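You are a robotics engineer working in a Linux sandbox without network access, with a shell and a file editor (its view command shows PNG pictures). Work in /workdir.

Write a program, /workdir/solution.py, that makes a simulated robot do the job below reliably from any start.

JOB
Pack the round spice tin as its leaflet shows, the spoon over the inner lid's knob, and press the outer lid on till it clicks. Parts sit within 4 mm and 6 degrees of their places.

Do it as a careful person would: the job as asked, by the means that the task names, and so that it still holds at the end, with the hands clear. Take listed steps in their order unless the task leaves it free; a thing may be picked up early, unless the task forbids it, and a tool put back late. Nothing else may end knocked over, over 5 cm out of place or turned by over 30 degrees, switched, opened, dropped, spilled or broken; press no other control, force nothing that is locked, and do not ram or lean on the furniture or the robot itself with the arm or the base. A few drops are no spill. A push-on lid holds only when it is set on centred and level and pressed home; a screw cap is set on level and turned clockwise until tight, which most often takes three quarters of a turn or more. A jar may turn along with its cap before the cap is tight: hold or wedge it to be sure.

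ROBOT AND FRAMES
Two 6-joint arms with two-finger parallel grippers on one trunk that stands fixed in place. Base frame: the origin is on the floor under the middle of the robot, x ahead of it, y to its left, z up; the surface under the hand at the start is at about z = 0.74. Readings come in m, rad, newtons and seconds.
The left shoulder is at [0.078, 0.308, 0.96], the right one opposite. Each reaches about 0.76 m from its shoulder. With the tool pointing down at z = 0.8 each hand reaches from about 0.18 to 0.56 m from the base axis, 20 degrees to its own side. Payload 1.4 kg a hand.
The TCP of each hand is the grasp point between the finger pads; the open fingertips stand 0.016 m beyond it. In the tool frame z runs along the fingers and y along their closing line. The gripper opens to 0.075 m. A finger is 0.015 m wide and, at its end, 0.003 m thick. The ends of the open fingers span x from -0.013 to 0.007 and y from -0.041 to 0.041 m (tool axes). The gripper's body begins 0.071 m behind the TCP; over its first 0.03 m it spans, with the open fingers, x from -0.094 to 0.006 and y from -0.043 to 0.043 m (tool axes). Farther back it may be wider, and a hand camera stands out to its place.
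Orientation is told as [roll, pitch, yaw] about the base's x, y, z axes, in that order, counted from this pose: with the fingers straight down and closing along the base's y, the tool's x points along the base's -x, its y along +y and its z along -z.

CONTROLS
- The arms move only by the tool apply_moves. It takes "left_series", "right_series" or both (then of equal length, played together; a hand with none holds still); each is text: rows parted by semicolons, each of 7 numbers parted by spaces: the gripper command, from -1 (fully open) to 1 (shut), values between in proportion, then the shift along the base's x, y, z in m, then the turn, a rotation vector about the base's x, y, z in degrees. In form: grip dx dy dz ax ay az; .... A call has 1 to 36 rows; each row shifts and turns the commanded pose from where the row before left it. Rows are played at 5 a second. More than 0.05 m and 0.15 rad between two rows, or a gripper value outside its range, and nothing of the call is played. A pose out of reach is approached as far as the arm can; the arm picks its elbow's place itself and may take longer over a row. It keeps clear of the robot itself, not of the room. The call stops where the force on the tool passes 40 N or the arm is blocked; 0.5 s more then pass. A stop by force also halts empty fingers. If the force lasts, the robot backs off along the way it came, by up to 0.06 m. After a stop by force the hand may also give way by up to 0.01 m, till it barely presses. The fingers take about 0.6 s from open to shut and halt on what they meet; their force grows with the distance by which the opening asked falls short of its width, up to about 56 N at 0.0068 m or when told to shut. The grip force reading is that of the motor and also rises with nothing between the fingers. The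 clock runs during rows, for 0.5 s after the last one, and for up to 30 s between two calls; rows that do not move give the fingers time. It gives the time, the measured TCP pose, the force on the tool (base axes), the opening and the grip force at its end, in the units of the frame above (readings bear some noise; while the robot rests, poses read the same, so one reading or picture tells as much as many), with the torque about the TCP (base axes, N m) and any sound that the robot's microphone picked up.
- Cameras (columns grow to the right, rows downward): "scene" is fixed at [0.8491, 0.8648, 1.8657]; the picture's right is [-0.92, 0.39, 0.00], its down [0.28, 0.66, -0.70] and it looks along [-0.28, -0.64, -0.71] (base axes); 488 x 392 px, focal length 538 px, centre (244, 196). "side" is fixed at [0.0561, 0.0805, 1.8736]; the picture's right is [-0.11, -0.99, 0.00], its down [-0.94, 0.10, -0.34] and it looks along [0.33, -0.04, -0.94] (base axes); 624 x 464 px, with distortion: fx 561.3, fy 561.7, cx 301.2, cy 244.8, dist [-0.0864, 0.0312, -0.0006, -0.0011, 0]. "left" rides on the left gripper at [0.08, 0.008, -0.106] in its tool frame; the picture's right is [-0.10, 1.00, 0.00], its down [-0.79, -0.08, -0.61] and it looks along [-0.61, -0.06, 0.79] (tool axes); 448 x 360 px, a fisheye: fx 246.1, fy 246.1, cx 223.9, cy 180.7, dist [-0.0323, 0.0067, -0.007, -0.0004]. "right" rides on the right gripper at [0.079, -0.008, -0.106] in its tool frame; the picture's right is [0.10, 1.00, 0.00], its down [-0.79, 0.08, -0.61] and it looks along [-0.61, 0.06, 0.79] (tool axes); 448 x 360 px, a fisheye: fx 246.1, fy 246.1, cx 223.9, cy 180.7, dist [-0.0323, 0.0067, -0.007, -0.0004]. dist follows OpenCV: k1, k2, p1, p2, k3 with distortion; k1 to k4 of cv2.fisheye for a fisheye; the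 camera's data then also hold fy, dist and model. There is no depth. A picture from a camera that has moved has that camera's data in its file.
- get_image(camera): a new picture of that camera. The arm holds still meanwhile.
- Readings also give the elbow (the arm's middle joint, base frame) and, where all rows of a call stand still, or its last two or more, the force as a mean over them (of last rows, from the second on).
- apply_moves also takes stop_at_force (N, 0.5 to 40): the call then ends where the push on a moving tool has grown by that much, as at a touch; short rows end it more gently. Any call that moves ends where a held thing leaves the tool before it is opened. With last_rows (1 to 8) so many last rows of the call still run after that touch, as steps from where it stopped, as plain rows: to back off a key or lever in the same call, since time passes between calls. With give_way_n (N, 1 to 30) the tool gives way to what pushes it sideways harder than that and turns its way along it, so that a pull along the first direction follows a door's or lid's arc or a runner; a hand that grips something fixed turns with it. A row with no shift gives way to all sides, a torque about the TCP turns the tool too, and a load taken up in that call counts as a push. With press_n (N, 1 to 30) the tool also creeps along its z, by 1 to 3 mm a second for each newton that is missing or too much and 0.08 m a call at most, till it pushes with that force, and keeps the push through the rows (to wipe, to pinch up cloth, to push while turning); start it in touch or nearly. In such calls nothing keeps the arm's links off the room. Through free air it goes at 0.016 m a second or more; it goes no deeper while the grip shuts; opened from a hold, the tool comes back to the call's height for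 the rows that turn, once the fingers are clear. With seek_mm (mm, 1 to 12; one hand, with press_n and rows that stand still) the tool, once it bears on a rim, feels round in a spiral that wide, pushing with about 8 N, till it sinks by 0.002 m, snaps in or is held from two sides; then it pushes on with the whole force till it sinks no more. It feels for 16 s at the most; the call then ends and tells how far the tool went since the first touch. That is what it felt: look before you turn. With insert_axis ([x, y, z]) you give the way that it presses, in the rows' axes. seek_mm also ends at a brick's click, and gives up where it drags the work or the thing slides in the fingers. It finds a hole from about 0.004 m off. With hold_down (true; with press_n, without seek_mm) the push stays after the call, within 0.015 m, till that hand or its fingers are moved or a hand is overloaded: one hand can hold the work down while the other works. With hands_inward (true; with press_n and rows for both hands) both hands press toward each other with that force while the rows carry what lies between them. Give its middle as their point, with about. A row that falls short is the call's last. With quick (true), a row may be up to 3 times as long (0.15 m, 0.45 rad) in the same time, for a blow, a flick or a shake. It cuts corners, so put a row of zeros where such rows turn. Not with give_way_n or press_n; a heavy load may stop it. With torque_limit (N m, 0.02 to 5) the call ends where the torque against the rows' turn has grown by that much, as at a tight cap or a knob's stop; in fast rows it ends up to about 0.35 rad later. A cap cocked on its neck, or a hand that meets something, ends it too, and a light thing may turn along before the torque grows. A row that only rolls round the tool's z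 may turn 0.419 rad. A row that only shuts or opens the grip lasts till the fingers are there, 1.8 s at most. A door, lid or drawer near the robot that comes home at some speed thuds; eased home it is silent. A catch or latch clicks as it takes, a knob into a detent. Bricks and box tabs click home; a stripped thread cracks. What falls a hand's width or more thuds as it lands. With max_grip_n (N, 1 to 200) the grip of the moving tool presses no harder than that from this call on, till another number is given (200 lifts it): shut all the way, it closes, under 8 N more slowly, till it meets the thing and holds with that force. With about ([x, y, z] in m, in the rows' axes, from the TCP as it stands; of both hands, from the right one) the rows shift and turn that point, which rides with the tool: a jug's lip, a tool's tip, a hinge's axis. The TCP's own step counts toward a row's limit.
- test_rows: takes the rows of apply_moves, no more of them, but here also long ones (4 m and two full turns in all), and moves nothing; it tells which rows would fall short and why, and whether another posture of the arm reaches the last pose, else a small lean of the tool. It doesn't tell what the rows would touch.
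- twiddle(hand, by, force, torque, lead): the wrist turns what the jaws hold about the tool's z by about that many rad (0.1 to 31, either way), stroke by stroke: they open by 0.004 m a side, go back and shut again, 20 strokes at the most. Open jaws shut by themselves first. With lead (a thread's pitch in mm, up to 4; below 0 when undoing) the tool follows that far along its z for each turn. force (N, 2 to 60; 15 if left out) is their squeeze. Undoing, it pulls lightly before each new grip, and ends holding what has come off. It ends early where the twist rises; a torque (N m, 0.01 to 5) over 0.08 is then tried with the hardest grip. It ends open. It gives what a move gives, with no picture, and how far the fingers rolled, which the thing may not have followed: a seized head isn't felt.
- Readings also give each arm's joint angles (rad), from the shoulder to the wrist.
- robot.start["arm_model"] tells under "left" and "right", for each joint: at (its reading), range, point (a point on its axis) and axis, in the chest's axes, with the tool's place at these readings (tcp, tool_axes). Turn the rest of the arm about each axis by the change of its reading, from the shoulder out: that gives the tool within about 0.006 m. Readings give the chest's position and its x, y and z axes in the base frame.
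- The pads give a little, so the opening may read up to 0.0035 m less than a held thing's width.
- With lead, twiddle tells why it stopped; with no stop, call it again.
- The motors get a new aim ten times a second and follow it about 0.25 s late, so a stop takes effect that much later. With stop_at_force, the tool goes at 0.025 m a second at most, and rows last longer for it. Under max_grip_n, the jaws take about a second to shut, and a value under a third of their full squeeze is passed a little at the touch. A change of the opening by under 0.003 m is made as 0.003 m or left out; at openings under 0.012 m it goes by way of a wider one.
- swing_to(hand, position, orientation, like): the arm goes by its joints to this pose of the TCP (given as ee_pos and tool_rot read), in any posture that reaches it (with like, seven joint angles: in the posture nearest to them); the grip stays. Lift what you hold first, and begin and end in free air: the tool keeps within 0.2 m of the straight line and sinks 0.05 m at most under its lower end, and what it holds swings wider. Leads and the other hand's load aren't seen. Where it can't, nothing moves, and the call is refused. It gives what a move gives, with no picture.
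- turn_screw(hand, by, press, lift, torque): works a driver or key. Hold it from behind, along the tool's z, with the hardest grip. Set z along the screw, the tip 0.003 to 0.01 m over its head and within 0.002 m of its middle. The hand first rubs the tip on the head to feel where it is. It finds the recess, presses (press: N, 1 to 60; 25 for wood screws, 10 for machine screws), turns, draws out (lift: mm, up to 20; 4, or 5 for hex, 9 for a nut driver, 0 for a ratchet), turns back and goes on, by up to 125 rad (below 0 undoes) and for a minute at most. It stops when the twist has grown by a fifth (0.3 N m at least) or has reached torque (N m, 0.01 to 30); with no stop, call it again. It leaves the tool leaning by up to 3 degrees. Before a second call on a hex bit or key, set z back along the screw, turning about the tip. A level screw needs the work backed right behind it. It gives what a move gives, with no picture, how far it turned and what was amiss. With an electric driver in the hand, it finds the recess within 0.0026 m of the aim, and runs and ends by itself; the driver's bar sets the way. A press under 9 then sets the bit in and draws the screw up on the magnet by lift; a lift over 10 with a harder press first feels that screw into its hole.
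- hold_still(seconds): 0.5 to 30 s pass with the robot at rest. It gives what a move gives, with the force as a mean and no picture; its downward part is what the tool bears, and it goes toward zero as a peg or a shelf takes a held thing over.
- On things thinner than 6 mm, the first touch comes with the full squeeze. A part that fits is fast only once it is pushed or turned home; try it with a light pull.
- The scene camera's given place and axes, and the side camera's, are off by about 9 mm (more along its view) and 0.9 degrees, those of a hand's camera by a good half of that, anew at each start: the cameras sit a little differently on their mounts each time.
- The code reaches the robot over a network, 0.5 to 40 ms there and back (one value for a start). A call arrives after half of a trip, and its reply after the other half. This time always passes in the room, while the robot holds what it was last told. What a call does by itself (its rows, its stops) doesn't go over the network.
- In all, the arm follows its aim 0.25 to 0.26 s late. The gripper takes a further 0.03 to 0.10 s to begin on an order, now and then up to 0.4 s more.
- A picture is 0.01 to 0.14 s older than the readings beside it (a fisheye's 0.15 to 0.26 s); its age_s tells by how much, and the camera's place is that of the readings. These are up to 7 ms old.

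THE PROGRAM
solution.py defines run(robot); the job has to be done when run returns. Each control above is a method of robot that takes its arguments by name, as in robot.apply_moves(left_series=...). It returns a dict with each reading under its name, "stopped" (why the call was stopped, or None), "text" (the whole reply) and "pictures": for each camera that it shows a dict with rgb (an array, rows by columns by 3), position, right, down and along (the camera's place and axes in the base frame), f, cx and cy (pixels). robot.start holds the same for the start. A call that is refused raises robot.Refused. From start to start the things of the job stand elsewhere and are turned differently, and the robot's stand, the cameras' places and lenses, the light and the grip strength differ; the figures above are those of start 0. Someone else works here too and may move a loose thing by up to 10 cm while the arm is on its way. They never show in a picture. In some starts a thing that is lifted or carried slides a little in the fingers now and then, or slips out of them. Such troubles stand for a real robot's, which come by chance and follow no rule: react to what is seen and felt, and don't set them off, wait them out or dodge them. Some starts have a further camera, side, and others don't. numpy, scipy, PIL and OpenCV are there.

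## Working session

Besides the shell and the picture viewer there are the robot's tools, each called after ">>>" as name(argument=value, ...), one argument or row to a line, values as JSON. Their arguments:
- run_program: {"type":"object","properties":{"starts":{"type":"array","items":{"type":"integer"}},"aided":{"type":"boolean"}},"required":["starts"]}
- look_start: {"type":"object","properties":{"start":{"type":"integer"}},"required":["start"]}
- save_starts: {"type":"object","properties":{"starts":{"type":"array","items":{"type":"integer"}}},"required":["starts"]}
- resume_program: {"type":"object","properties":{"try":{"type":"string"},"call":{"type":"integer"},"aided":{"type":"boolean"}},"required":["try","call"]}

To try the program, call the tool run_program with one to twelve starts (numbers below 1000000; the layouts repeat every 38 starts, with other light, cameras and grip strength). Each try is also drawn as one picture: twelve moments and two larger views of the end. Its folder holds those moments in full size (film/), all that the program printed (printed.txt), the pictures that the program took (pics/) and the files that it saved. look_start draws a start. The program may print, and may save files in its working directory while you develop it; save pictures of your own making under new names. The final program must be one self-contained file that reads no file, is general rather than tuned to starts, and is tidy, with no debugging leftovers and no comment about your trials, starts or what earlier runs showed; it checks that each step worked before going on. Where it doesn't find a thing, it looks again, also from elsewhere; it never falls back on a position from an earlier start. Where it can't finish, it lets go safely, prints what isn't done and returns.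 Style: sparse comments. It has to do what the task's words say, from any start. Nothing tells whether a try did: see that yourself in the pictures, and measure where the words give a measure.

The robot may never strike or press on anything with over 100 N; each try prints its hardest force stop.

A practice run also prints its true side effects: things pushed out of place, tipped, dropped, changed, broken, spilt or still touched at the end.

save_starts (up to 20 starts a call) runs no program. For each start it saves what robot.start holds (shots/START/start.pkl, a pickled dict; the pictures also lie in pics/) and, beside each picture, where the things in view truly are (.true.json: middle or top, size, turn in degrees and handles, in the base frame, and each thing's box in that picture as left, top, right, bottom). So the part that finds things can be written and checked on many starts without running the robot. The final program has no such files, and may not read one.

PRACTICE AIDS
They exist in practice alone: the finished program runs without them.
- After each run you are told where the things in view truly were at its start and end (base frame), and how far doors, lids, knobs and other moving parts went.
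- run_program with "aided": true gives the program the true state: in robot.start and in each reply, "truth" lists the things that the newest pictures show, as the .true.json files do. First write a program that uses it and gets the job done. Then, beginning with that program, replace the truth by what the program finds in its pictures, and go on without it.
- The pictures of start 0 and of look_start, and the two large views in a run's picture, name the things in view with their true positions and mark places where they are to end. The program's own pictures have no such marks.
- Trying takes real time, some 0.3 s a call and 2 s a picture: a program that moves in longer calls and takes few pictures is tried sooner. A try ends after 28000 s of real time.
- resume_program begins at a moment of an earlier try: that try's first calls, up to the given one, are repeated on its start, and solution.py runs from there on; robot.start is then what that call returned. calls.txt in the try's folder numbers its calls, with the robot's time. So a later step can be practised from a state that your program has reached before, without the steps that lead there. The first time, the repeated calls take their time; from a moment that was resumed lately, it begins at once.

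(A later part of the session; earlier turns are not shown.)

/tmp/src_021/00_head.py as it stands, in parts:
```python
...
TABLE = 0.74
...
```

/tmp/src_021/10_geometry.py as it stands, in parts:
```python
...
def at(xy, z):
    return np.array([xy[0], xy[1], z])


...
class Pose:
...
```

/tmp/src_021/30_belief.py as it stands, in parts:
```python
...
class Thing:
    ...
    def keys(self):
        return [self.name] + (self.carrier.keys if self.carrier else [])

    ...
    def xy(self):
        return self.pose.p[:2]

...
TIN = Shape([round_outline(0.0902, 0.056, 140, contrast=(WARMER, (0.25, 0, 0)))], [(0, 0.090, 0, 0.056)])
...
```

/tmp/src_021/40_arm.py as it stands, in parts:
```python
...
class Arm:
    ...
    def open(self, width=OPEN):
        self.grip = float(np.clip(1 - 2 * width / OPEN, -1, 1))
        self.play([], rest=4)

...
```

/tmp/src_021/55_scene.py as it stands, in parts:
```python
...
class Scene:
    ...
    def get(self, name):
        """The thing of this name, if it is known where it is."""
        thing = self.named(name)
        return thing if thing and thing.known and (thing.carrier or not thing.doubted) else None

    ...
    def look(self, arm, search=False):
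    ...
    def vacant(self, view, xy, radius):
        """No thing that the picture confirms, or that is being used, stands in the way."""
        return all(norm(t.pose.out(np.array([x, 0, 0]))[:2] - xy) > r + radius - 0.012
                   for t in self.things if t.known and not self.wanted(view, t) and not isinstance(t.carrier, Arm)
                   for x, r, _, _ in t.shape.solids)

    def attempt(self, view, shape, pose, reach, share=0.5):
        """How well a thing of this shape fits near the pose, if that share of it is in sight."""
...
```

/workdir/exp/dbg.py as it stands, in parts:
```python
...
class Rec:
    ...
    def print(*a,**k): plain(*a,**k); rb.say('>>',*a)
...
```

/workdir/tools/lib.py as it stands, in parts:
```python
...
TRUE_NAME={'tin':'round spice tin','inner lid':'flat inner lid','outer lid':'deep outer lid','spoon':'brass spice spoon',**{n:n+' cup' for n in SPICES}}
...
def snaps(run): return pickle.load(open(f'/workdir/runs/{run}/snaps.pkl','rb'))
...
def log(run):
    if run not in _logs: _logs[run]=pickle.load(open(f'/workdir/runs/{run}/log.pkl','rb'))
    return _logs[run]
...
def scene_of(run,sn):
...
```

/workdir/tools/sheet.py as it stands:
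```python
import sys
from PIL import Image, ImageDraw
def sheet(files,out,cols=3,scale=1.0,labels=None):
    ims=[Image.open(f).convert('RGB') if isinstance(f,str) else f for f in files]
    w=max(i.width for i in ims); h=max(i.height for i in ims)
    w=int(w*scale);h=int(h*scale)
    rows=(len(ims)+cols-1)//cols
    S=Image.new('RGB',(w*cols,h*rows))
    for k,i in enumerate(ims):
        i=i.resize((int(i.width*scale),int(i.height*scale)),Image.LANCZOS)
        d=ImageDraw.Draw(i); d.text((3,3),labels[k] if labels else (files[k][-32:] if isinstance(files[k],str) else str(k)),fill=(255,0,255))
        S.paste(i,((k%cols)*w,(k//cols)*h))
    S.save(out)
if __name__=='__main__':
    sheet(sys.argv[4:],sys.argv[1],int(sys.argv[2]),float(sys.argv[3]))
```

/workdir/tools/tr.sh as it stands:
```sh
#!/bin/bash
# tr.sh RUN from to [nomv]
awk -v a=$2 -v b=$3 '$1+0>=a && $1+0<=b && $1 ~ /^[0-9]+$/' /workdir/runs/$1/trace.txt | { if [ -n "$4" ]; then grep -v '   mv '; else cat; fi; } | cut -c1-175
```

>>> run_program(
  starts=[48,49,52,54,56,57,58,62,74,39],
  aided=true,
)

```text
start 48: the program ran to its end; ended at 2016 s after 830 calls; force stops 0; side effects: none; picture: runs/022_start48/film.png
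truly, at the start (base frame, m): round spice tin middle [0.461, -0.097, 0.768], turned -89.0 degrees; salt cup middle [0.419, 0.128, 0.761], turned 82.0 degrees; turmeric cup middle [0.282, -0.139, 0.761], turned -58.0 degrees; chilli cup middle [0.394, 0.269, 0.761], turned -152.0 degrees; fenugreek cup middle [0.503, 0.072, 0.761], turned -89.0 degrees; cumin cup middle [0.299, -0.029, 0.761], turned 47.0 degrees; coriander cup middle [0.506, 0.186, 0.761], turned 97.0 degrees; pepper cup middle [0.611, 0.275, 0.761], turned 101.0 degrees; flat inner lid middle [0.358, -0.364, 0.751], turned -82.0 degrees; brass spice spoon middle [0.258, 0.113, 0.747], turned -37.0 degrees; deep outer lid middle [0.677, -0.337, 0.765], turned 174.0 degrees; spice tin leaflet middle [0.723, 0.007, 0.873], turned -90.0 degrees
truly, at the end (base frame, m): round spice tin middle [0.502, -0.069, 0.768], turned -89.0 degrees; salt cup middle [0.503, -0.064, 0.765], turned 66.0 degrees; turmeric cup middle [0.449, -0.042, 0.765], turned -142.0 degrees; chilli cup middle [0.461, -0.11, 0.765], turned 141.0 degrees; fenugreek cup middle [0.519, -0.117, 0.765], turned 150.0 degrees; cumin cup middle [0.561, -0.081, 0.765], turned -23.0 degrees; coriander cup middle [0.545, -0.028, 0.765], turned 55.0 degrees; pepper cup middle [0.494, -0.01, 0.765], turned 83.0 degrees; flat inner lid middle [0.358, -0.364, 0.751], turned -82.0 degrees; brass spice spoon middle [0.258, 0.113, 0.747], turned -37.0 degrees; deep outer lid middle [0.677, -0.337, 0.765], turned 174.0 degrees; upright skewer middle [0.575, 0.565, 0.82], turned -90.0 degrees; three-armed handle middle [0.637, 0.44, 0.756], turned -90.0 degrees; upright skewer middle [0.645, 0.565, 0.82], turned -90.0 degrees
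None ['head pan, tilt: [-0.14, 1.059]']
737 !! None ['head pan, tilt: [-0.14, 1.059]']
739 !! None ['head pan, tilt: [-0.14, 1.059]']
741 !! None ['head pan, tilt: [-0.14, 1.059]']
743 !! None ['head pan, tilt: [-0.14, 1.059]']
744 !! None ['head pan, tilt: [-0.14, 1.059]']
746 !! None ['head pan, tilt: [-0.14, 1.059]']
748 !! None ['head pan, tilt: [-0.14, 1.059]']
750 !! None ['head pan, tilt: [-0.14, 1.059]']
752 !! None ['head pan, tilt: [-0.14, 1.059]']
754 !! None ['head pan, tilt: [-0.14, 1.059]']
756 !! None ['head pan, tilt: [-0.14, 1.059]']
758 !! None ['head pan, tilt: [-0.14, 1.059]']
760 !! None ['head pan, tilt: [-0.14, 1.059]']
762 !! None ['head pan, tilt: [-0.14, 1.059]']
764 !! None ['head pan, tilt: [-0.14, 1.059]']
766 !! None ['head pan, tilt: [-0.14, 1.059]']
768 !! None ['head pan, tilt: [-0.14, 1.059]']
770 !! None ['head pan, tilt: [-0.14, 1.059]']
772 !! None ['head pan, tilt: [-0.14, 1.059]']
774 !! None ['head pan, tilt: [-0.14, 1.059]']
775 !! None ['head pan, tilt: [-0.14, 1.059]']
777 !! None ['head pan, tilt: [-0.14, 1.059]']
779 !! None ['head pan, tilt: [-0.14, 1.059]']
781 !! None ['head pan, tilt: [-0.14, 1.059]']
782 !! None ['head pan, tilt: [-0.14, 1.059]']
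784 !! None ['head pan, tilt: [-0.14, 1.059]']
785 !! None ['head pan, tilt: [-0.14, 1.059]']
787 !! None ['head pan, tilt: [-0.14, 1.059]']
789 !! None ['head pan, tilt: [-0.14, 1.059]']
791 !! None ['head pan, tilt: [-0.14, 1.059]']
793 !! None ['head pan, tilt: [-0.14, 1.059]']
795 !! None ['head pan, tilt: [-0.14, 1.059]']
797 !! None ['head pan, tilt: [-0.14, 1.059]']
799 !! None ['head pan, tilt: [-0.14, 1.059]']
800 !! None ['head pan, tilt: [-0.14, 1.059]']
802 !! None ['head pan, tilt: [-0.14, 1.059]']
803 !! None ['head pan, tilt: [-0.14, 1.059]']
805 !! None ['head pan, tilt: [-0.14, 1.059]']
807 !! None ['head pan, tilt: [-0.14, 1.059]']
809 !! None ['head pan, tilt: [-0.14, 1.059]']
811 !! None ['head pan, tilt: [-0.14, 1.059]']
812 !! None ['head pan, tilt: [-0.14, 1.059]']
814 !! None ['head pan, tilt: [-0.14, 1.059]']
816 !! None ['head pan, tilt: [-0.14, 1.059]']
818 !! None ['head pan, tilt: [-0.14, 1.059]']
820 !! None ['head pan, tilt: [-0.14, 1.059]']
822 !! None ['head pan, tilt: [-0.14, 1.059]']
824 !! None ['head pan, tilt: [-0.14, 1.059]']
826 !! None ['head pan, tilt: [-0.14, 1.059]']
828 !! None ['head pan, tilt: [-0.14, 1.059]']
830 !! None ['head pan, tilt: [-0.14, 1.059]']
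tin moved 50 nudges 5 calls 831 pics 312 t 2016 cpu 257 MB 382

start 49: the program ran to its end; ended at 1896 s after 740 calls; force stops 0; side effects: none; picture: runs/022_start49/film.png
truly, at the start (base frame, m): round spice tin middle [0.456, -0.128, 0.768], turned -98.0 degrees; salt cup middle [0.404, 0.222, 0.761], turned 151.0 degrees; turmeric cup middle [0.364, 0.039, 0.761], turned 44.0 degrees; chilli cup middle [0.565, 0.235, 0.761], turned -55.0 degrees; fenugreek cup middle [0.488, 0.057, 0.761], turned -107.0 degrees; cumin cup middle [0.318, 0.216, 0.761], turned -176.0 degrees; coriander cup middle [0.587, 0.103, 0.761], turned 90.0 degrees; pepper cup middle [0.259, 0.082, 0.761], turned -23.0 degrees; flat inner lid middle [0.273, -0.392, 0.751], turned -90.0 degrees; brass spice spoon middle [0.247, -0.187, 0.747], turned 111.0 degrees; deep outer lid middle [0.501, -0.4, 0.765], turned -88.0 degrees; upright skewer middle [0.525, 0.515, 0.82], turned -90.0 degrees; three-armed handle middle [0.587, 0.39, 0.756], turned -90.0 degrees; upright skewer middle [0.595, 0.515, 0.82], turned -90.0 degrees; skewer peg board middle [0.595, 0.515, 0.751], turned -90.0 degrees; upright skewer middle [0.665, 0.515, 0.82], turned -90.0 degrees
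truly, at the end (base frame, m): round spice tin middle [0.414, -0.099, 0.768], turned -88.0 degrees; salt cup middle [0.414, -0.098, 0.765], turned 74.0 degrees; turmeric cup middle [0.355, -0.094, 0.765], turned -25.0 degrees; chilli cup middle [0.38, -0.146, 0.765], turned -152.0 degrees; fenugreek cup middle [0.437, -0.151, 0.765], turned -106.0 degrees; cumin cup middle [0.318, 0.216, 0.761], turned -176.0 degrees; coriander cup middle [0.343, 0.032, 0.761], turned 64.0 degrees; pepper cup middle [0.39, -0.045, 0.765], turned -4.0 degrees; flat inner lid middle [0.273, -0.392, 0.751], turned -90.0 degrees; brass spice spoon middle [0.247, -0.187, 0.747], turned 111.0 degrees; deep outer lid middle [0.501, -0.4, 0.765], turned -88.0 degrees; upright skewer middle [0.525, 0.515, 0.82], turned -90.0 degrees; three-armed handle middle [0.587, 0.39, 0.756], turned -90.0 degrees; upright skewer middle [0.595, 0.515, 0.82], turned -90.0 degrees; skewer peg board middle [0.595, 0.515, 0.751], turned -90.0 degrees; upright skewer middle [0.665, 0.515, 0.82], turned -90.0 degrees
salt: it slipped from the fingers
pepper: it slipped from the fingers
SHOVE after pepper 262 [-42.0  29.0   0.0] turned 10
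coriander: not found: tin
coriander: not found: tin
coriander: not found: tin
coriander: not found: tin
coriander: not found: tin
coriander: not found: tin
coriander: not found: tin
coriander: not found: tin
Traceback (most recent call last):
  File "solution.py", line 2084, in run
    try: J=rb.job=Packing(rb); main(J,rb) if 'main' in globals() else (J.run(),J.withdraw(),J.left_to_do() and print('LEFT',J.left_to_do()))
                               ~~~~^^^^^^
  File "solution.py", line 2111, in main
    J.see_to(name)
    ~~~~~~~~^^^^^^
  File "solution.py", line 1984, in see_to
    raise GaveUp(f"the {name} could not be put in its place")
<run_path>.GaveUp: the coriander could not be put in its place

ERR inn 325.2 out 313.3 spo 194.2 sal 1.0 fen 1.2 chi 0.2 tur 1.5 pep 1.1 cor 134.3 cum 355.7 spoonyaw 56.7 z 0 0 0
tin moved 51 nudges 0 calls 741 pics 294 t 1896 cpu 243 MB 396

start 52: the program ran to its end; ended at 1686 s after 775 calls; force stops 0; side effects: none; picture: runs/022_start52/film.png
truly, at the start (base frame, m): round spice tin middle [0.466, -0.086, 0.768], turned 6.0 degrees; salt cup middle [0.27, -0.002, 0.761], turned 88.0 degrees; turmeric cup middle [0.278, 0.125, 0.761], turned 117.0 degrees; chilli cup middle [0.618, 0.267, 0.761], turned 23.0 degrees; fenugreek cup middle [0.57, 0.082, 0.761], turned 80.0 degrees; cumin cup middle [0.516, 0.201, 0.761], turned 8.0 degrees; coriander cup middle [0.612, 0.181, 0.761], turned -8.0 degrees; pepper cup middle [0.37, 0.138, 0.761], turned -86.0 degrees; flat inner lid middle [0.329, -0.354, 0.751], turned -92.0 degrees; brass spice spoon middle [0.381, 0.231, 0.747], turned -135.0 degrees; deep outer lid middle [0.57, -0.336, 0.765], turned -94.0 degrees; upright skewer middle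 [0.575, 0.565, 0.82], turned -90.0 degrees; three-armed handle middle [0.637, 0.44, 0.756], turned -90.0 degrees; upright skewer middle [0.645, 0.565, 0.82], turned -90.0 degrees; skewer peg board middle [0.645, 0.565, 0.751], turned -90.0 degrees
truly, at the end (base frame, m): round spice tin middle [0.476, -0.148, 0.768], turned 11.0 degrees; salt cup middle [0.475, -0.148, 0.765], turned 56.0 degrees; turmeric cup middle [0.419, -0.143, 0.765], turned 32.0 degrees; chilli cup middle [0.443, -0.194, 0.765], turned -60.0 degrees; fenugreek cup middle [0.5, -0.201, 0.765], turned 84.0 degrees; cumin cup middle [0.534, -0.153, 0.765], turned -80.0 degrees; coriander cup middle [0.509, -0.101, 0.765], turned -59.0 degrees; pepper cup middle [0.451, -0.095, 0.765], turned -41.0 degrees; flat inner lid middle [0.476, -0.148, 0.797], turned -48.0 degrees; brass spice spoon middle [0.37, -0.34, 0.747], turned -6.0 degrees; deep outer lid middle [0.57, -0.336, 0.765], turned -94.0 degrees; upright skewer middle [0.575, 0.565, 0.82], turned -90.0 degrees; three-armed handle middle [0.637, 0.44, 0.756], turned -90.0 degrees; upright skewer middle [0.645, 0.565, 0.82], turned -90.0 degrees; skewer peg board middle [0.645, 0.565, 0.751], turned -90.0 degrees
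SHOVE after inner lid 352 [ 10.0 -62.0   0.0] turned 5
spoon: the tin is no longer where it was
spoon: not found: tin
spoon: not found: tin
spoon: not found: tin
spoon: not found: tin
spoon: not found: tin
spoon: not found: tin
spoon: not found: tin
Traceback (most recent call last):
  File "solution.py", line 2084, in run
    try: J=rb.job=Packing(rb); main(J,rb) if 'main' in globals() else (J.run(),J.withdraw(),J.left_to_do() and print('LEFT',J.left_to_do()))
                               ~~~~^^^^^^
  File "solution.py", line 2111, in main
    J.see_to(name)
    ~~~~~~~~^^^^^^
  File "solution.py", line 1984, in see_to
    raise GaveUp(f"the {name} could not be put in its place")
<run_path>.GaveUp: the spoon could not be put in its place

ERR inn 0.0 out 210.2 spo 231.9 sal 1.0 fen 0.5 chi 1.5 tur 0.8 pep 0.7 cor 0.6 cum 0.3 spoonyaw -60.8 z 46 0 0
tin moved 63 nudges 3 calls 776 pics 299 t 1686 cpu 174 MB 359

start 54: the program ran to its end; ended at 2004 s after 838 calls; force stops 0; side effects: none; picture: runs/022_start54/film.png
truly, at the start (base frame, m): round spice tin middle [0.452, -0.101, 0.768], turned -173.0 degrees; salt cup middle [0.4, 0.193, 0.761], turned -91.0 degrees; turmeric cup middle [0.353, 0.104, 0.761], turned 102.0 degrees; chilli cup middle [0.507, 0.306, 0.761], turned -168.0 degrees; fenugreek cup middle [0.322, 0.185, 0.761], turned -171.0 degrees; cumin cup middle [0.393, 0.267, 0.761], turned 94.0 degrees; coriander cup middle [0.51, 0.11, 0.761], turned -111.0 degrees; pepper cup middle [0.287, -0.14, 0.761], turned 100.0 degrees; flat inner lid middle [0.378, -0.32, 0.751], turned -88.0 degrees; brass spice spoon middle [0.231, -0.041, 0.747], turned -117.0 degrees; deep outer lid middle [0.665, -0.364, 0.765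], turned 168.0 degrees
truly, at the end (base frame, m): round spice tin middle [0.526, -0.071, 0.768], turned 180.0 degrees; salt cup middle [0.53, -0.068, 0.765], turned -142.0 degrees; turmeric cup middle [0.478, -0.035, 0.765], turned 8.0 degrees; chilli cup middle [0.469, -0.088, 0.765], turned 68.0 degrees; fenugreek cup middle [0.512, -0.121, 0.765], turned 38.0 degrees; cumin cup middle [0.582, -0.092, 0.765], turned -26.0 degrees; coriander cup middle [0.575, -0.037, 0.765], turned -166.0 degrees; pepper cup middle [0.527, -0.011, 0.765], turned 134.0 degrees; flat inner lid middle [0.378, -0.32, 0.751], turned -88.0 degrees; brass spice spoon middle [0.231, -0.041, 0.747], turned -117.0 degrees; deep outer lid middle [0.665, -0.364, 0.765], turned 168.0 degrees; upright skewer middle [0.575, 0.565, 0.82], turned -90.0 degrees; three-armed handle middle [0.637, 0.44, 0.756], turned -90.0 degrees; upright skewer middle [0.645, 0.565, 0.82], turned -90.0 degrees
SHOVE after cumin 305 [ 61.0  35.0   0.0] turned -1
inner lid: not found: tin
inner lid: not found: tin
inner lid: not found: tin
inner lid: not found: tin
inner lid: not found: tin
inner lid: not found: tin
inner lid: not found: tin
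inner lid: not found: tin
Traceback (most recent call last):
  File "solution.py", line 2084, in run
    try: J=rb.job=Packing(rb); main(J,rb) if 'main' in globals() else (J.run(),J.withdraw(),J.left_to_do() and print('LEFT',J.left_to_do()))
                               ~~~~^^^^^^
  File "solution.py", line 2111, in main
    J.see_to(name)
    ~~~~~~~~^^^^^^
  File "solution.py", line 1984, in see_to
    raise GaveUp(f"the {name} could not be put in its place")
<run_path>.GaveUp: the inner lid could not be put in its place

ERR inn 289.7 out 324.3 spo 287.4 sal 5.0 fen 13.1 chi 10.2 tur 4.0 pep 3.3 cor 8.6 cum 13.4 spoonyaw -143.5 z 0 0 0
tin moved 80 nudges 6 calls 839 pics 312 t 2004 cpu 292 MB 424

start 56: the program ran to its end; ended at 1917 s after 830 calls; force stops 0; side effects: none; picture: runs/022_start56/film.png
truly, at the start (base frame, m): round spice tin middle [0.469, -0.123, 0.768], turned 78.0 degrees; salt cup middle [0.477, 0.101, 0.761], turned -116.0 degrees; turmeric cup middle [0.558, 0.194, 0.761], turned -1.0 degrees; chilli cup middle [0.469, 0.208, 0.761], turned 167.0 degrees; fenugreek cup middle [0.318, 0.112, 0.761], turned -65.0 degrees; cumin cup middle [0.338, 0.207, 0.761], turned 74.0 degrees; coriander cup middle [0.641, -0.011, 0.761], turned -70.0 degrees; pepper cup middle [0.3, -0.218, 0.761], turned 83.0 degrees; flat inner lid middle [0.387, -0.376, 0.751], turned -70.0 degrees; brass spice spoon middle [0.272, -0.099, 0.747], turned -108.0 degrees; deep outer lid middle [0.727, -0.371, 0.765], turned -18.0 degrees; upright skewer middle [0.575, 0.515, 0.82], turned -90.0 degrees; three-armed handle middle [0.637, 0.39, 0.756], turned -90.0 degrees; upright skewer middle [0.645, 0.515, 0.82], turned -90.0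 degrees; skewer peg board middle [0.645, 0.515, 0.751], turned -90.0 degrees
truly, at the end (base frame, m): round spice tin middle [0.533, -0.163, 0.768], turned 65.0 degrees; salt cup middle [0.534, -0.162, 0.765], turned -149.0 degrees; turmeric cup middle [0.483, -0.133, 0.765], turned 167.0 degrees; cumin cup middle [0.584, -0.192, 0.765], turned -67.0 degrees; coriander cup middle [0.584, -0.133, 0.765], turned -109.0 degrees; pepper cup middle [0.533, -0.105, 0.765], turned 122.0 degrees; flat inner lid middle [0.534, -0.163, 0.797], turned -57.0 degrees; brass spice spoon middle [0.337, 0.053, 0.747], turned 7.0 degrees; deep outer lid middle [0.727, -0.371, 0.765], turned -18.0 degrees; upright skewer middle [0.575, 0.515, 0.82], turned -90.0 degrees; three-armed handle middle [0.637, 0.39, 0.756], turned -90.0 degrees; upright skewer middle [0.645, 0.515, 0.82], turned -90.0 degrees; skewer peg board middle [0.645, 0.515, 0.751], turned -90.0 degrees
turmeric: it is no longer where it was
cumin: it slipped from the fingers
SHOVE after inner lid 363 [ 64.0 -39.0   0.0] turned -13
spoon: not found: tin
spoon: not found: tin
spoon: not found: tin
spoon: not found: tin
spoon: not found: tin
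spoon: not found: tin
spoon: not found: tin
spoon: not found: tin
Traceback (most recent call last):
  File "solution.py", line 2084, in run
    try: J=rb.job=Packing(rb); main(J,rb) if 'main' in globals() else (J.run(),J.withdraw(),J.left_to_do() and print('LEFT',J.left_to_do()))
                               ~~~~^^^^^^
  File "solution.py", line 2111, in main
    J.see_to(name)
    ~~~~~~~~^^^^^^
  File "solution.py", line 1984, in see_to
    raise GaveUp(f"the {name} could not be put in its place")
<run_path>.GaveUp: the spoon could not be put in its place

ERR inn 1.0 out 284.4 spo 309.0 sal 1.4 fen 0.6 chi 0.9 tur 0.7 pep 0.4 cor 1.5 cum 1.0 spoonyaw -22.6 z 46 0 0
tin moved 75 nudges 2 calls 831 pics 324 t 1917 cpu 190 MB 374

start 57: the program ran to its end; ended at 1782 s after 757 calls; force stops 0; side effects: none; picture: runs/022_start57/film.png
truly, at the start (base frame, m): round spice tin middle [0.456, -0.182, 0.768], turned -87.0 degrees; salt cup middle [0.44, 0.08, 0.761], turned -53.0 degrees; turmeric cup middle [0.528, 0.169, 0.761], turned -79.0 degrees; chilli cup middle [0.29, 0.123, 0.761], turned 59.0 degrees; fenugreek cup middle [0.433, -0.015, 0.761], turned -83.0 degrees; cumin cup middle [0.298, 0.231, 0.761], turned -10.0 degrees; coriander cup middle [0.537, 0.025, 0.761], turned 73.0 degrees; pepper cup middle [0.271, -0.007, 0.761], turned -163.0 degrees; flat inner lid middle [0.335, -0.456, 0.751], turned -101.0 degrees; brass spice spoon middle [0.282, -0.165, 0.747], turned -157.0 degrees; deep outer lid middle [0.582, -0.432, 0.765], turned 149.0 degrees; upright skewer middle [0.525, 0.465, 0.82], turned -90.0 degrees; three-armed handle middle [0.587, 0.34, 0.756], turned -90.0 degrees; upright skewer middle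 [0.595, 0.465, 0.82], turned -90.0 degrees; skewer peg board middle [0.595, 0.465, 0.751], turned -90.0 degrees; upright skewer middle [0.665, 0.465, 0.82], turned -90.0 degrees
truly, at the end (base frame, m): round spice tin middle [0.529, -0.157, 0.768], turned -90.0 degrees; salt cup middle [0.529, -0.157, 0.765], turned -85.0 degrees; turmeric cup middle [0.477, -0.131, 0.765], turned 152.0 degrees; chilli cup middle [0.481, -0.189, 0.765], turned 7.0 degrees; fenugreek cup middle [0.534, -0.214, 0.765], turned -45.0 degrees; cumin cup middle [0.582, -0.182, 0.765], turned -91.0 degrees; coriander cup middle [0.577, -0.123, 0.765], turned 68.0 degrees; pepper cup middle [0.525, -0.097, 0.765], turned -156.0 degrees; flat inner lid middle [0.531, -0.157, 0.797], turned -77.0 degrees; brass spice spoon middle [0.325, 0.058, 0.747], turned 100.0 degrees; deep outer lid middle [0.582, -0.432, 0.765], turned 149.0 degrees; upright skewer middle [0.525, 0.465, 0.82], turned -90.0 degrees; upright skewer middle [0.595, 0.465, 0.82], turned -90.0 degrees; three-armed handle middle [0.587, 0.34, 0.756], turned -90.0 degrees; skewer peg board middle [0.595, 0.465, 0.751], turned -90.0 degrees; upright skewer middle [0.665, 0.465, 0.82], turned -90.0 degrees
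cumin: it is no longer where it was
SHOVE after inner lid 295 [ 72.0  26.0   0.0] turned -2
spoon: not found: tin
spoon: not found: tin
spoon: not found: tin
spoon: not found: tin
spoon: not found: tin
spoon: not found: tin
spoon: not found: tin
spoon: not found: tin
Traceback (most recent call last):
  File "solution.py", line 2084, in run
    try: J=rb.job=Packing(rb); main(J,rb) if 'main' in globals() else (J.run(),J.withdraw(),J.left_to_do() and print('LEFT',J.left_to_do()))
                               ~~~~^^^^^^
  File "solution.py", line 2111, in main
    J.see_to(name)
    ~~~~~~~~^^^^^^
  File "solution.py", line 1984, in see_to
    raise GaveUp(f"the {name} could not be put in its place")
<run_path>.GaveUp: the spoon could not be put in its place

ERR inn 2.0 out 280.1 spo 273.1 sal 0.0 fen 1.0 chi 0.7 tur 0.9 pep 2.2 cor 1.3 cum 0.7 spoonyaw 65.7 z 46 0 0
tin moved 77 nudges 1 calls 758 pics 304 t 1782 cpu 184 MB 358

start 58: the program ran to its end; ended at 1552 s after 613 calls; force stops 0; side effects: none; picture: runs/022_start58/film.png
truly, at the start (base frame, m): round spice tin middle [0.462, -0.197, 0.768], turned -87.0 degrees; salt cup middle [0.451, 0.144, 0.761], turned 144.0 degrees; turmeric cup middle [0.39, -0.046, 0.761], turned -93.0 degrees; chilli cup middle [0.555, 0.16, 0.761], turned -8.0 degrees; fenugreek cup middle [0.447, 0.036, 0.761], turned 14.0 degrees; cumin cup middle [0.273, 0.132, 0.761], turned 151.0 degrees; coriander cup middle [0.556, 0.002, 0.761], turned 10.0 degrees; pepper cup middle [0.239, -0.045, 0.761], turned 94.0 degrees; flat inner lid middle [0.279, -0.432, 0.751], turned -94.0 degrees; brass spice spoon middle [0.259, -0.221, 0.747], turned 177.0 degrees; deep outer lid middle [0.489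, -0.42, 0.765], turned -88.0 degrees; upright skewer middle [0.525, 0.465, 0.82], turned -90.0 degrees; three-armed handle middle [0.587, 0.34, 0.756], turned -90.0 degrees; upright skewer middle [0.595, 0.465, 0.82], turned -90.0 degrees; skewer peg board middle [0.595, 0.465, 0.751], turned -90.0 degrees; upright skewer middle [0.665, 0.465, 0.82], turned -90.0 degrees
truly, at the end (base frame, m): round spice tin middle [0.541, -0.175, 0.768], turned -88.0 degrees; salt cup middle [0.542, -0.174, 0.765], turned 70.0 degrees; turmeric cup middle [0.488, -0.15, 0.765], turned 160.0 degrees; chilli cup middle [0.493, -0.206, 0.765], turned -81.0 degrees; fenugreek cup middle [0.544, -0.231, 0.765], turned 69.0 degrees; cumin cup middle [0.273, 0.132, 0.761], turned 151.0 degrees; coriander cup middle [0.317, -0.087, 0.761], turned 19.0 degrees; pepper cup middle [0.537, -0.118, 0.765], turned 137.0 degrees; flat inner lid middle [0.279, -0.432, 0.751], turned -94.0 degrees; brass spice spoon middle [0.259, -0.221, 0.747], turned 177.0 degrees; deep outer lid middle [0.489, -0.42, 0.765], turned -88.0 degrees; upright skewer middle [0.525, 0.465, 0.82], turned -90.0 degrees; upright skewer middle [0.595, 0.465, 0.82], turned -90.0 degrees; three-armed handle middle [0.587, 0.34, 0.756], turned -90.0 degrees; skewer peg board middle [0.595, 0.465, 0.751], turned -90.0 degrees; upright skewer middle [0.665, 0.465, 0.82], turned -90.0 degrees
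SHOVE after pepper 196 [ 79.0  22.0   0.0] turned -1
coriander: the tin is no longer where it was
coriander: not found: tin
coriander: not found: tin
coriander: not found: tin
coriander: not found: tin
coriander: not found: tin
coriander: not found: tin
coriander: not found: tin
Traceback (most recent call last):
  File "solution.py", line 2084, in run
    try: J=rb.job=Packing(rb); main(J,rb) if 'main' in globals() else (J.run(),J.withdraw(),J.left_to_do() and print('LEFT',J.left_to_do()))
                               ~~~~^^^^^^
  File "solution.py", line 2111, in main
    J.see_to(name)
    ~~~~~~~~^^^^^^
  File "solution.py", line 1984, in see_to
    raise GaveUp(f"the {name} could not be put in its place")
<run_path>.GaveUp: the coriander could not be put in its place

ERR inn 367.0 out 250.5 spo 257.9 sal 1.4 fen 2.0 chi 1.2 tur 1.2 pep 0.9 cor 277.9 cum 461.6 spoonyaw 143.3 z 0 0 0
tin moved 82 nudges 0 calls 614 pics 253 t 1552 cpu 237 MB 376

start 62: the program ran to its end; ended at 752 s after 421 calls; force stops 0; side effects: none; picture: runs/022_start62/film.png
truly, at the start (base frame, m): round spice tin middle [0.325, -0.098, 0.768], turned 92.0 degrees; salt cup middle [0.316, 0.068, 0.761], turned 1.0 degrees; turmeric cup middle [0.575, 0.042, 0.761], turned -40.0 degrees; chilli cup middle [0.468, 0.279, 0.761], turned 154.0 degrees; fenugreek cup middle [0.63, 0.274, 0.761], turned -65.0 degrees; cumin cup middle [0.506, 0.148, 0.761], turned -97.0 degrees; coriander cup middle [0.257, 0.272, 0.761], turned 107.0 degrees; pepper cup middle [0.329, 0.156, 0.761], turned 29.0 degrees; flat inner lid middle [0.3, -0.329, 0.751], turned -85.0 degrees; brass spice spoon middle [0.519, -0.057, 0.747], turned 8.0 degrees; deep outer lid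 middle [0.517, -0.317, 0.765], turned -86.0 degrees; upright skewer middle [0.525, 0.565, 0.82], turned -90.0 degrees; three-armed handle middle [0.587, 0.44, 0.756], turned -90.0 degrees; upright skewer middle [0.595, 0.565, 0.82], turned -90.0 degrees; skewer peg board middle [0.595, 0.565, 0.751], turned -90.0 degrees; upright skewer middle [0.665, 0.565, 0.82], turned -90.0 degrees
truly, at the end (base frame, m): round spice tin middle [0.325, -0.096, 0.768], turned 92.0 degrees; salt cup middle [0.325, -0.096, 0.765], turned -27.0 degrees; turmeric cup middle [0.267, -0.094, 0.765], turned -153.0 degrees; chilli cup middle [0.292, -0.145, 0.765], turned 51.0 degrees; fenugreek cup middle [0.351, -0.147, 0.765], turned -74.0 degrees; cumin cup middle [0.381, -0.099, 0.765], turned 146.0 degrees; coriander cup middle [0.358, -0.048, 0.765], turned 71.0 degrees; pepper cup middle [0.299, -0.043, 0.765], turned 75.0 degrees; flat inner lid middle [0.324, -0.097, 0.797], turned -10.0 degrees; brass spice spoon middle [0.341, -0.072, 0.796], turned 56.0 degrees; deep outer lid middle [0.325, -0.096, 0.81], turned -47.0 degrees; upright skewer middle [0.525, 0.565, 0.82], turned -90.0 degrees; three-armed handle middle [0.587, 0.44, 0.756], turned -90.0 degrees; upright skewer middle [0.595, 0.565, 0.82], turned -90.0 degrees; skewer peg board middle [0.595, 0.565, 0.751], turned -90.0 degrees
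NO SHOVE
ERR inn 1.4 out 0.0 spo 0.4 sal 0.0 fen 0.9 chi 1.2 tur 1.4 pep 1.1 cor 1.2 cum 1.9 spoonyaw -0.6 z 46 49 45
tin moved 2 nudges 3 calls 422 pics 127 t 752 cpu 56 MB 286

start 74: the program ran to its end; ended at 1583 s after 734 calls; force stops 0; side effects: none; picture: runs/022_start74/film.png
truly, at the start (base frame, m): round spice tin middle [0.399, -0.1, 0.768], turned -67.0 degrees; salt cup middle [0.488, 0.231, 0.761], turned 173.0 degrees; turmeric cup middle [0.223, -0.161, 0.761], turned 154.0 degrees; chilli cup middle [0.579, 0.215, 0.761], turned -85.0 degrees; fenugreek cup middle [0.279, 0.19, 0.761], turned -149.0 degrees; cumin cup middle [0.305, 0.106, 0.761], turned -87.0 degrees; coriander cup middle [0.387, 0.122, 0.761], turned -179.0 degrees; pepper cup middle [0.527, 0.113, 0.761], turned -67.0 degrees; flat inner lid middle [0.356, -0.372, 0.751], turned -86.0 degrees; brass spice spoon middle [0.227, 0.011, 0.747], turned -129.0 degrees; deep outer lid middle [0.61, -0.417, 0.765], turned 129.0 degrees; upright skewer middle [0.525, 0.515, 0.82], turned -90.0 degrees; three-armed handle middle [0.587, 0.39, 0.756], turned -90.0 degrees; upright skewer middle [0.595, 0.515, 0.82], turned -90.0 degrees; skewer peg board middle [0.595, 0.515, 0.751], turned -90.0 degrees; upright skewer middle [0.665, 0.515, 0.82], turned -90.0 degrees
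truly, at the end (base frame, m): round spice tin middle [0.457, -0.075, 0.768], turned -62.0 degrees; salt cup middle [0.456, -0.075, 0.765], turned 68.0 degrees; turmeric cup middle [0.4, -0.07, 0.765], turned 107.0 degrees; chilli cup middle [0.424, -0.124, 0.765], turned -174.0 degrees; fenugreek cup middle [0.482, -0.127, 0.765], turned -108.0 degrees; cumin cup middle [0.515, -0.08, 0.765], turned -156.0 degrees; coriander cup middle [0.49, -0.028, 0.765], turned 177.0 degrees; pepper cup middle [0.431, -0.022, 0.765], turned -81.0 degrees; flat inner lid middle [0.457, -0.075, 0.797], turned -37.0 degrees; brass spice spoon middle [0.395, -0.394, 0.747], turned -16.0 degrees; deep outer lid middle [0.61, -0.417, 0.765], turned 129.0 degrees; upright skewer middle [0.525, 0.515, 0.82], turned -90.0 degrees; three-armed handle middle [0.587, 0.39, 0.756], turned -90.0 degrees; upright skewer middle [0.595, 0.515, 0.82], turned -90.0 degrees; skewer peg board middle [0.595, 0.515, 0.751], turned -90.0 degrees; upright skewer middle [0.665, 0.515, 0.82], turned -90.0 degrees
SHOVE after inner lid 316 [ 57.0  25.0   0.0] turned 5
spoon: the tin is no longer where it was
spoon: not found: tin
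spoon: not found: tin
spoon: not found: tin
spoon: not found: tin
spoon: not found: tin
spoon: not found: tin
spoon: not found: tin
Traceback (most recent call last):
  File "solution.py", line 2084, in run
    try: J=rb.job=Packing(rb); main(J,rb) if 'main' in globals() else (J.run(),J.withdraw(),J.left_to_do() and print('LEFT',J.left_to_do()))
                               ~~~~^^^^^^
  File "solution.py", line 2111, in main
    J.see_to(name)
    ~~~~~~~~^^^^^^
  File "solution.py", line 1984, in see_to
    raise GaveUp(f"the {name} could not be put in its place")
<run_path>.GaveUp: the spoon could not be put in its place

ERR inn 0.0 out 374.7 spo 323.7 sal 1.0 fen 0.4 chi 1.2 tur 0.9 pep 1.2 cor 0.8 cum 0.5 spoonyaw -71.5 z 46 0 0
tin moved 63 nudges 2 calls 735 pics 290 t 1583 cpu 178 MB 358

start 39: the program ran to its end; ended at 1873 s after 763 calls; force stops 0; side effects: none; picture: runs/022_start39/film.png
truly, at the start (base frame, m): round spice tin middle [0.446, -0.192, 0.768], turned -78.0 degrees; salt cup middle [0.359, 0.143, 0.761], turned 87.0 degrees; turmeric cup middle [0.328, 0.033, 0.761], turned 90.0 degrees; chilli cup middle [0.571, 0.195, 0.761], turned 98.0 degrees; fenugreek cup middle [0.563, 0.003, 0.761], turned 47.0 degrees; cumin cup middle [0.463, 0.144, 0.761], turned -113.0 degrees; coriander cup middle [0.434, 0.054, 0.761], turned 69.0 degrees; pepper cup middle [0.284, -0.249, 0.761], turned 23.0 degrees; flat inner lid middle [0.397, -0.468, 0.751], turned -90.0 degrees; brass spice spoon middle [0.229, -0.14, 0.747], turned -13.0 degrees; deep outer lid middle [0.606, -0.438, 0.765], turned -3.0 degrees; upright skewer middle [0.525, 0.465, 0.82], turned -90.0 degrees; three-armed handle middle [0.587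, 0.34, 0.756], turned -90.0 degrees; upright skewer middle [0.595, 0.465, 0.82], turned -90.0 degrees; skewer peg board middle [0.595, 0.465, 0.751], turned -90.0 degrees; upright skewer middle [0.665, 0.465, 0.82], turned -90.0 degrees
truly, at the end (base frame, m): round spice tin middle [0.487, -0.242, 0.768], turned -77.0 degrees; salt cup middle [0.488, -0.242, 0.765], turned 49.0 degrees; turmeric cup middle [0.436, -0.214, 0.765], turned -2.0 degrees; chilli cup middle [0.444, -0.274, 0.765], turned 31.0 degrees; fenugreek cup middle [0.492, -0.301, 0.765], turned 68.0 degrees; cumin cup middle [0.542, -0.265, 0.765], turned 117.0 degrees; coriander cup middle [0.534, -0.207, 0.765], turned 45.0 degrees; pepper cup middle [0.481, -0.182, 0.765], turned 53.0 degrees; flat inner lid middle [0.397, -0.468, 0.751], turned -90.0 degrees; brass spice spoon middle [0.229, -0.14, 0.747], turned -13.0 degrees; deep outer lid middle [0.606, -0.438, 0.765], turned -3.0 degrees; upright skewer middle [0.525, 0.465, 0.82], turned -90.0 degrees; upright skewer middle [0.595, 0.465, 0.82], turned -90.0 degrees; three-armed handle middle [0.587, 0.34, 0.756], turned -90.0 degrees; skewer peg board middle [0.595, 0.465, 0.751], turned -90.0 degrees; upright skewer middle [0.665, 0.465, 0.82], turned -90.0 degrees
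turmeric: it is no longer where it was
pepper: the fingers did not get around it
SHOVE after cumin 294 [ 41.0 -50.0   0.0] turned 1
inner lid: not found: tin
inner lid: not found: tin
inner lid: not found: tin
inner lid: not found: tin
inner lid: not found: tin
inner lid: not found: tin
inner lid: not found: tin
inner lid: not found: tin
Traceback (most recent call last):
  File "solution.py", line 2084, in run
    try: J=rb.job=Packing(rb); main(J,rb) if 'main' in globals() else (J.run(),J.withdraw(),J.left_to_do() and print('LEFT',J.left_to_do()))
                               ~~~~^^^^^^
  File "solution.py", line 2111, in main
    J.see_to(name)
    ~~~~~~~~^^^^^^
  File "solution.py", line 1984, in see_to
    raise GaveUp(f"the {name} could not be put in its place")
<run_path>.GaveUp: the inner lid could not be put in its place

ERR inn 243.3 out 229.3 spo 305.6 sal 1.0 fen 1.3 chi 4.6 tur 4.2 pep 2.3 cor 1.4 cum 2.5 spoonyaw -48.4 z 0 0 0
tin moved 65 nudges 1 calls 764 pics 303 t 1873 cpu 252 MB 384
```

```bash
cd /workdir/tools; export OMP_NUM_THREADS=1 OPENBLAS_NUM_THREADS=1; cat > t_moved.py <<'E'
from lib import *
run=sys.argv[1]; a=int(sys.argv[2]); n=int(sys.argv[3])
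for sn in [s for s in snaps(run) if s['call']>a][:n]:
    S,arm=scene_of(run,sn); tt=np.array(sn['truth'][TRUE_NAME['tin']]['centre'])
    before=S.tin.xy.copy(); v=S.look(arm,search='inspect' in sn['tag'] or 'look_from' in sn['tag'])
    print(sn['call'],sn['hand'][0],sn['tag'],'tin off',((before-tt[:2])*1000).round(),'->',((S.tin.xy-tt[:2])*1000).round(),'match %.2f share %.2f'%(v.match.get(S.tin,-1),v.share.get(S.tin,-1)),'doubted',S.tin.doubted,'vacant',S.vacant(v,tt[:2],.085),'attempt %.2f'%S.attempt(v,TIN,Pose(at(tt[:2],TABLE)),12),'share %.2f'%v.share[S.trial],'cups',len(S.cups))
E
python3 t_moved.py 022_start49 262 12; python3 t_moved.py 022_start52 352 14; python3 - <<'E'
from lib import *
L=log('022_start48'); print(L[0][2]['text'][:1500]); print(L[0][2].keys(), L[0][2]['pictures'].keys())
E
grep -l "head pan" /workdir/runs/*/trace.txt
```

```text
265 l check<take<fetch tin off [ 44. -31.] -> [ 44. -31.] match 0.00 share 0.28 doubted False vacant False attempt 0.00 share 0.00 cups 7
267 l check<take<fetch tin off [ 44. -31.] -> [ 44. -31.] match 0.00 share 0.24 doubted False vacant False attempt 0.00 share 0.00 cups 7
271 l take<fetch tin off [ 44. -31.] -> [ 44. -31.] match 0.02 share 0.32 doubted False vacant False attempt 0.00 share 0.15 cups 7
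273 l set_down<fetch tin off [ 44. -31.] -> [ 44. -31.] match 0.05 share 0.39 doubted False vacant False attempt 0.74 share 0.55 cups 7
275 l land<set_down tin off [ 44. -31.] -> [ 44. -31.] match 0.00 share 0.53 doubted False vacant False attempt 0.00 share 0.46 cups 7
279 l release<set_down<fetch tin off [ 44. -31.] -> [ 44. -31.] match 0.00 share 0.67 doubted True vacant False attempt 0.76 share 0.81 cups 7
282 r look_from<inspect<sear tin off [ 44. -31.] -> [ 44. -31.] match 0.03 share 0.88 doubted True vacant False attempt 0.93 share 0.69 cups 7
284 r look_from<inspect<sear tin off [ 44. -31.] -> [ 44. -31.] match 0.05 share 0.90 doubted True vacant False attempt 0.89 share 0.91 cups 9
286 r look_from<inspect<sear tin off [ 44. -31.] -> [ 44. -31.] match 0.04 share 0.51 doubted True vacant False attempt 0.00 share 0.47 cups 9
288 r look_from<inspect<sear tin off [ 44. -31.] -> [ 44. -31.] match 0.06 share 0.89 doubted True vacant False attempt 0.97 share 0.71 cups 9
291 l look_from<inspect<swee tin off [ 44. -31.] -> [ 44. -31.] match -1.00 share 0.00 doubted True vacant False attempt 0.00 share 0.00 cups 9
293 l look_from<inspect<swee tin off [ 44. -31.] -> [ 44. -31.] match -1.00 share 0.00 doubted True vacant False attempt 0.00 share 0.00 cups 9
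355 l check<take<fetch tin off [-8. 64.] -> [-8. 64.] match -1.00 share 0.00 doubted False vacant False attempt 0.00 share 0.00 cups 7
357 l check<take<fetch tin off [-8. 64.] -> [-8. 64.] match -1.00 share 0.00 doubted False vacant False attempt 0.00 share 0.00 cups 7
361 l take<fetch tin off [-8. 64.] -> [-8. 64.] match -1.00 share 0.00 doubted False vacant False attempt 0.00 share 0.00 cups 7
363 l set_down<fetch tin off [-8. 64.] -> [-8. 64.] match 0.00 share 0.36 doubted False vacant False attempt 0.00 share 0.07 cups 7
365 l land<set_down tin off [-8. 64.] -> [-8. 64.] match 0.03 share 0.25 doubted False vacant False attempt 0.00 share 0.00 cups 7
369 l release<set_down<fetch tin off [-8. 64.] -> [-9. 64.] match 0.00 share 0.34 doubted False vacant False attempt 0.00 share 0.10 cups 7
373 r check<take<fetch tin off [-9. 64.] -> [-9. 64.] match -1.00 share 0.00 doubted False vacant False attempt 0.00 share 0.00 cups 7
375 r check<take<fetch tin off [-9. 64.] -> [-9. 65.] match -1.00 share 0.00 doubted False vacant False attempt 0.00 share 0.00 cups 7
379 r take<fetch tin off [-9. 65.] -> [-9. 65.] match -1.00 share 0.03 doubted False vacant False attempt 0.00 share 0.00 cups 7
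381 r  tin off [-9. 65.] -> [-9. 65.] match 0.02 share 0.67 doubted True vacant False attempt 0.96 share 0.51 cups 7
383 r set_down<free_hands tin off [-9. 65.] -> [-9. 65.] match 0.09 share 0.57 doubted True vacant False attempt 0.89 share 0.76 cups 7
385 r land<set_down tin off [-9. 65.] -> [-9. 65.] match 0.16 share 0.49 doubted True vacant False attempt 0.00 share 0.39 cups 7
389 r release<set_down<free_ tin off [-9. 65.] -> [-9. 64.] match 0.13 share 0.56 doubted True vacant False attempt 0.89 share 0.72 cups 7
391 r look_from<inspect<sear tin off [-9. 64.] -> [-9. 64.] match 0.01 share 0.88 doubted True vacant False attempt 0.93 share 0.68 cups 7
time_s: 0.0
left_ee_pos: [0.3213, 0.0853, 0.9642]
left_tool_rot: [-0.016, 0.0, -0.005]
left_wrist_force: [0.1, 0.1, 0.0]
left_ft_torque: [-0.02, 0.07, -0.01]
left_grip_width: 0.075
left_gripper_force: 0.0
left_joint angles: [0.607, 0.384, 0.0, 1.428, 1.319, 1.557, 0.602]
left_elbow: [0.158, 0.232, 1.205]
right_ee_pos: [0.3295, -0.2161, 0.963]
right_tool_rot: [0.014, -0.003, 0.002]
right_wrist_force: [0.6, -0.1, 0.0]
right_ft_torque: [0.02, 0.01, 0.01]
right_grip_width: 0.075
right_gripper_force: 0.0
right_joint angles: [0.255, 0.194, 0.0, 1.679, 1.262, 1.557, 0.253]
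right_elbow: [0.1291, -0.2819, 1.2192]
chest position: [-0.0002, 0.0001, 0.96]
chest axes: [[1.0, 0.0, 0.0], [0.0, 1.0, 0.0], [0.0, 0.0, 1.0]]
head pan, tilt: [-0.14, 1.059]
dict_keys(['stopped', 'text', 'time_s', 'left_ee_pos', 'left_tool_rot', 'left_wrist_force', 'left_ft_torque', 'left_grip_width', 'left_gripper_force', 'left_joint angles', 'left_elbow', 'right_ee_pos', 'right_tool_rot', 'right_wrist_force', 'right_ft_torque', 'right_grip_width', 'right_gripper_force', 'right_joint angles', 'right_elbow', 'chest position', 'chest axes', 'head pan, tilt', 'truth', 'pictures']) dict_keys(['scene', 'right', 'left', 'side'])
/workdir/runs/022_start48/trace.txt
```

```bash
cd /workdir; tools/tr.sh 022_start54 303 345 nomv | cut -c1-200; grep -h "nudge<" runs/02[01]*/trace.txt | grep -o " m[-0-9.]*/[-0-9.]*" | sort | head -8; grep -h "nudge<" runs/02[01]*/trace.txt | grep -c "?"; cd tools; python3 - <<'E'
from lib import *
ims=[Image.open(f'/workdir/runs/022_start{s}/pics/000_{c}.png').convert('RGB') for s,c in ((48,'scene'),(49,'scene'),(48,'side'))]
sheet(ims,'/workdir/view/a.png',3,1.0,['48','49','48 side'])
E
```

```text
304 >> SHOVE after cumin 305 [ 61.0  35.0   0.0] turned -1
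304 NUDGE fenugreek [  2.1   1.8   0.1]
307 r nudge<nudge<tidy       fenug est[ 15.2 -57.1   4.1] m0.05/0.04 err[  0.2  -0.1   0.1] t0 F[ -0.9  -0.8   0.1] w21.6 1.9s ?tin:0.04 ?turme:0.00 ?fenug:0.05 ?cumin:0.11 ?c
322 r nudge<nudge<tidy       fenug est[ 19.9 -54.5   4.1] m0.12/0.03 err[  4.9   2.5   0.1] t0 F[  0.1  -0.3  -0.1] w21.6 1.6s ?tin:0.03 ?turme:0.00 ?fenug:0.12 ?cumin:0.11 ?c
322 NUDGE coriander [ 38.2  -8.7  -0.3]
325 r nudge<nudge<tidy       coria est[  3.4  49.0   4.2] m0.82/0.11 err[-36.6   7.0   0.2] t0 F[ -0.6  -0.6   0.5] w21.6 1.5s ?tin:0.11 ?turme:0.00 ?fenug:0.04 ?chill:0.05
335 r nudge<nudge<tidy       coria est[ 35.0  39.4   4.0] m0.96/0.02 err[ -5.0  -1.6   0.0] t0 F[ -0.2  -0.3  -0.9] w21.9 1.8s ?tin:0.02 ?peppe:0.10 ?turme:0.00 ?fenug:0.11
335 NUDGE cumin [-42.9  11.4  -0.4]
338 r nudge<nudge<tidy       cumin est[ 98.3 -27.1   4.3] m0.83/0.03 err[ 41.3 -12.1   0.3] t0 F[  1.4   0.1  -0.9] w21.9 1.0s ?tin:0.03 ?peppe:0.08 ?fenug:0.12
 m0.77/0.88
 m0.77/0.93
 m0.78/0.97
 m0.81/0.93
 m0.81/0.97
 m0.82/1.00
 m0.83/0.99
 m0.84/0.87
0
```

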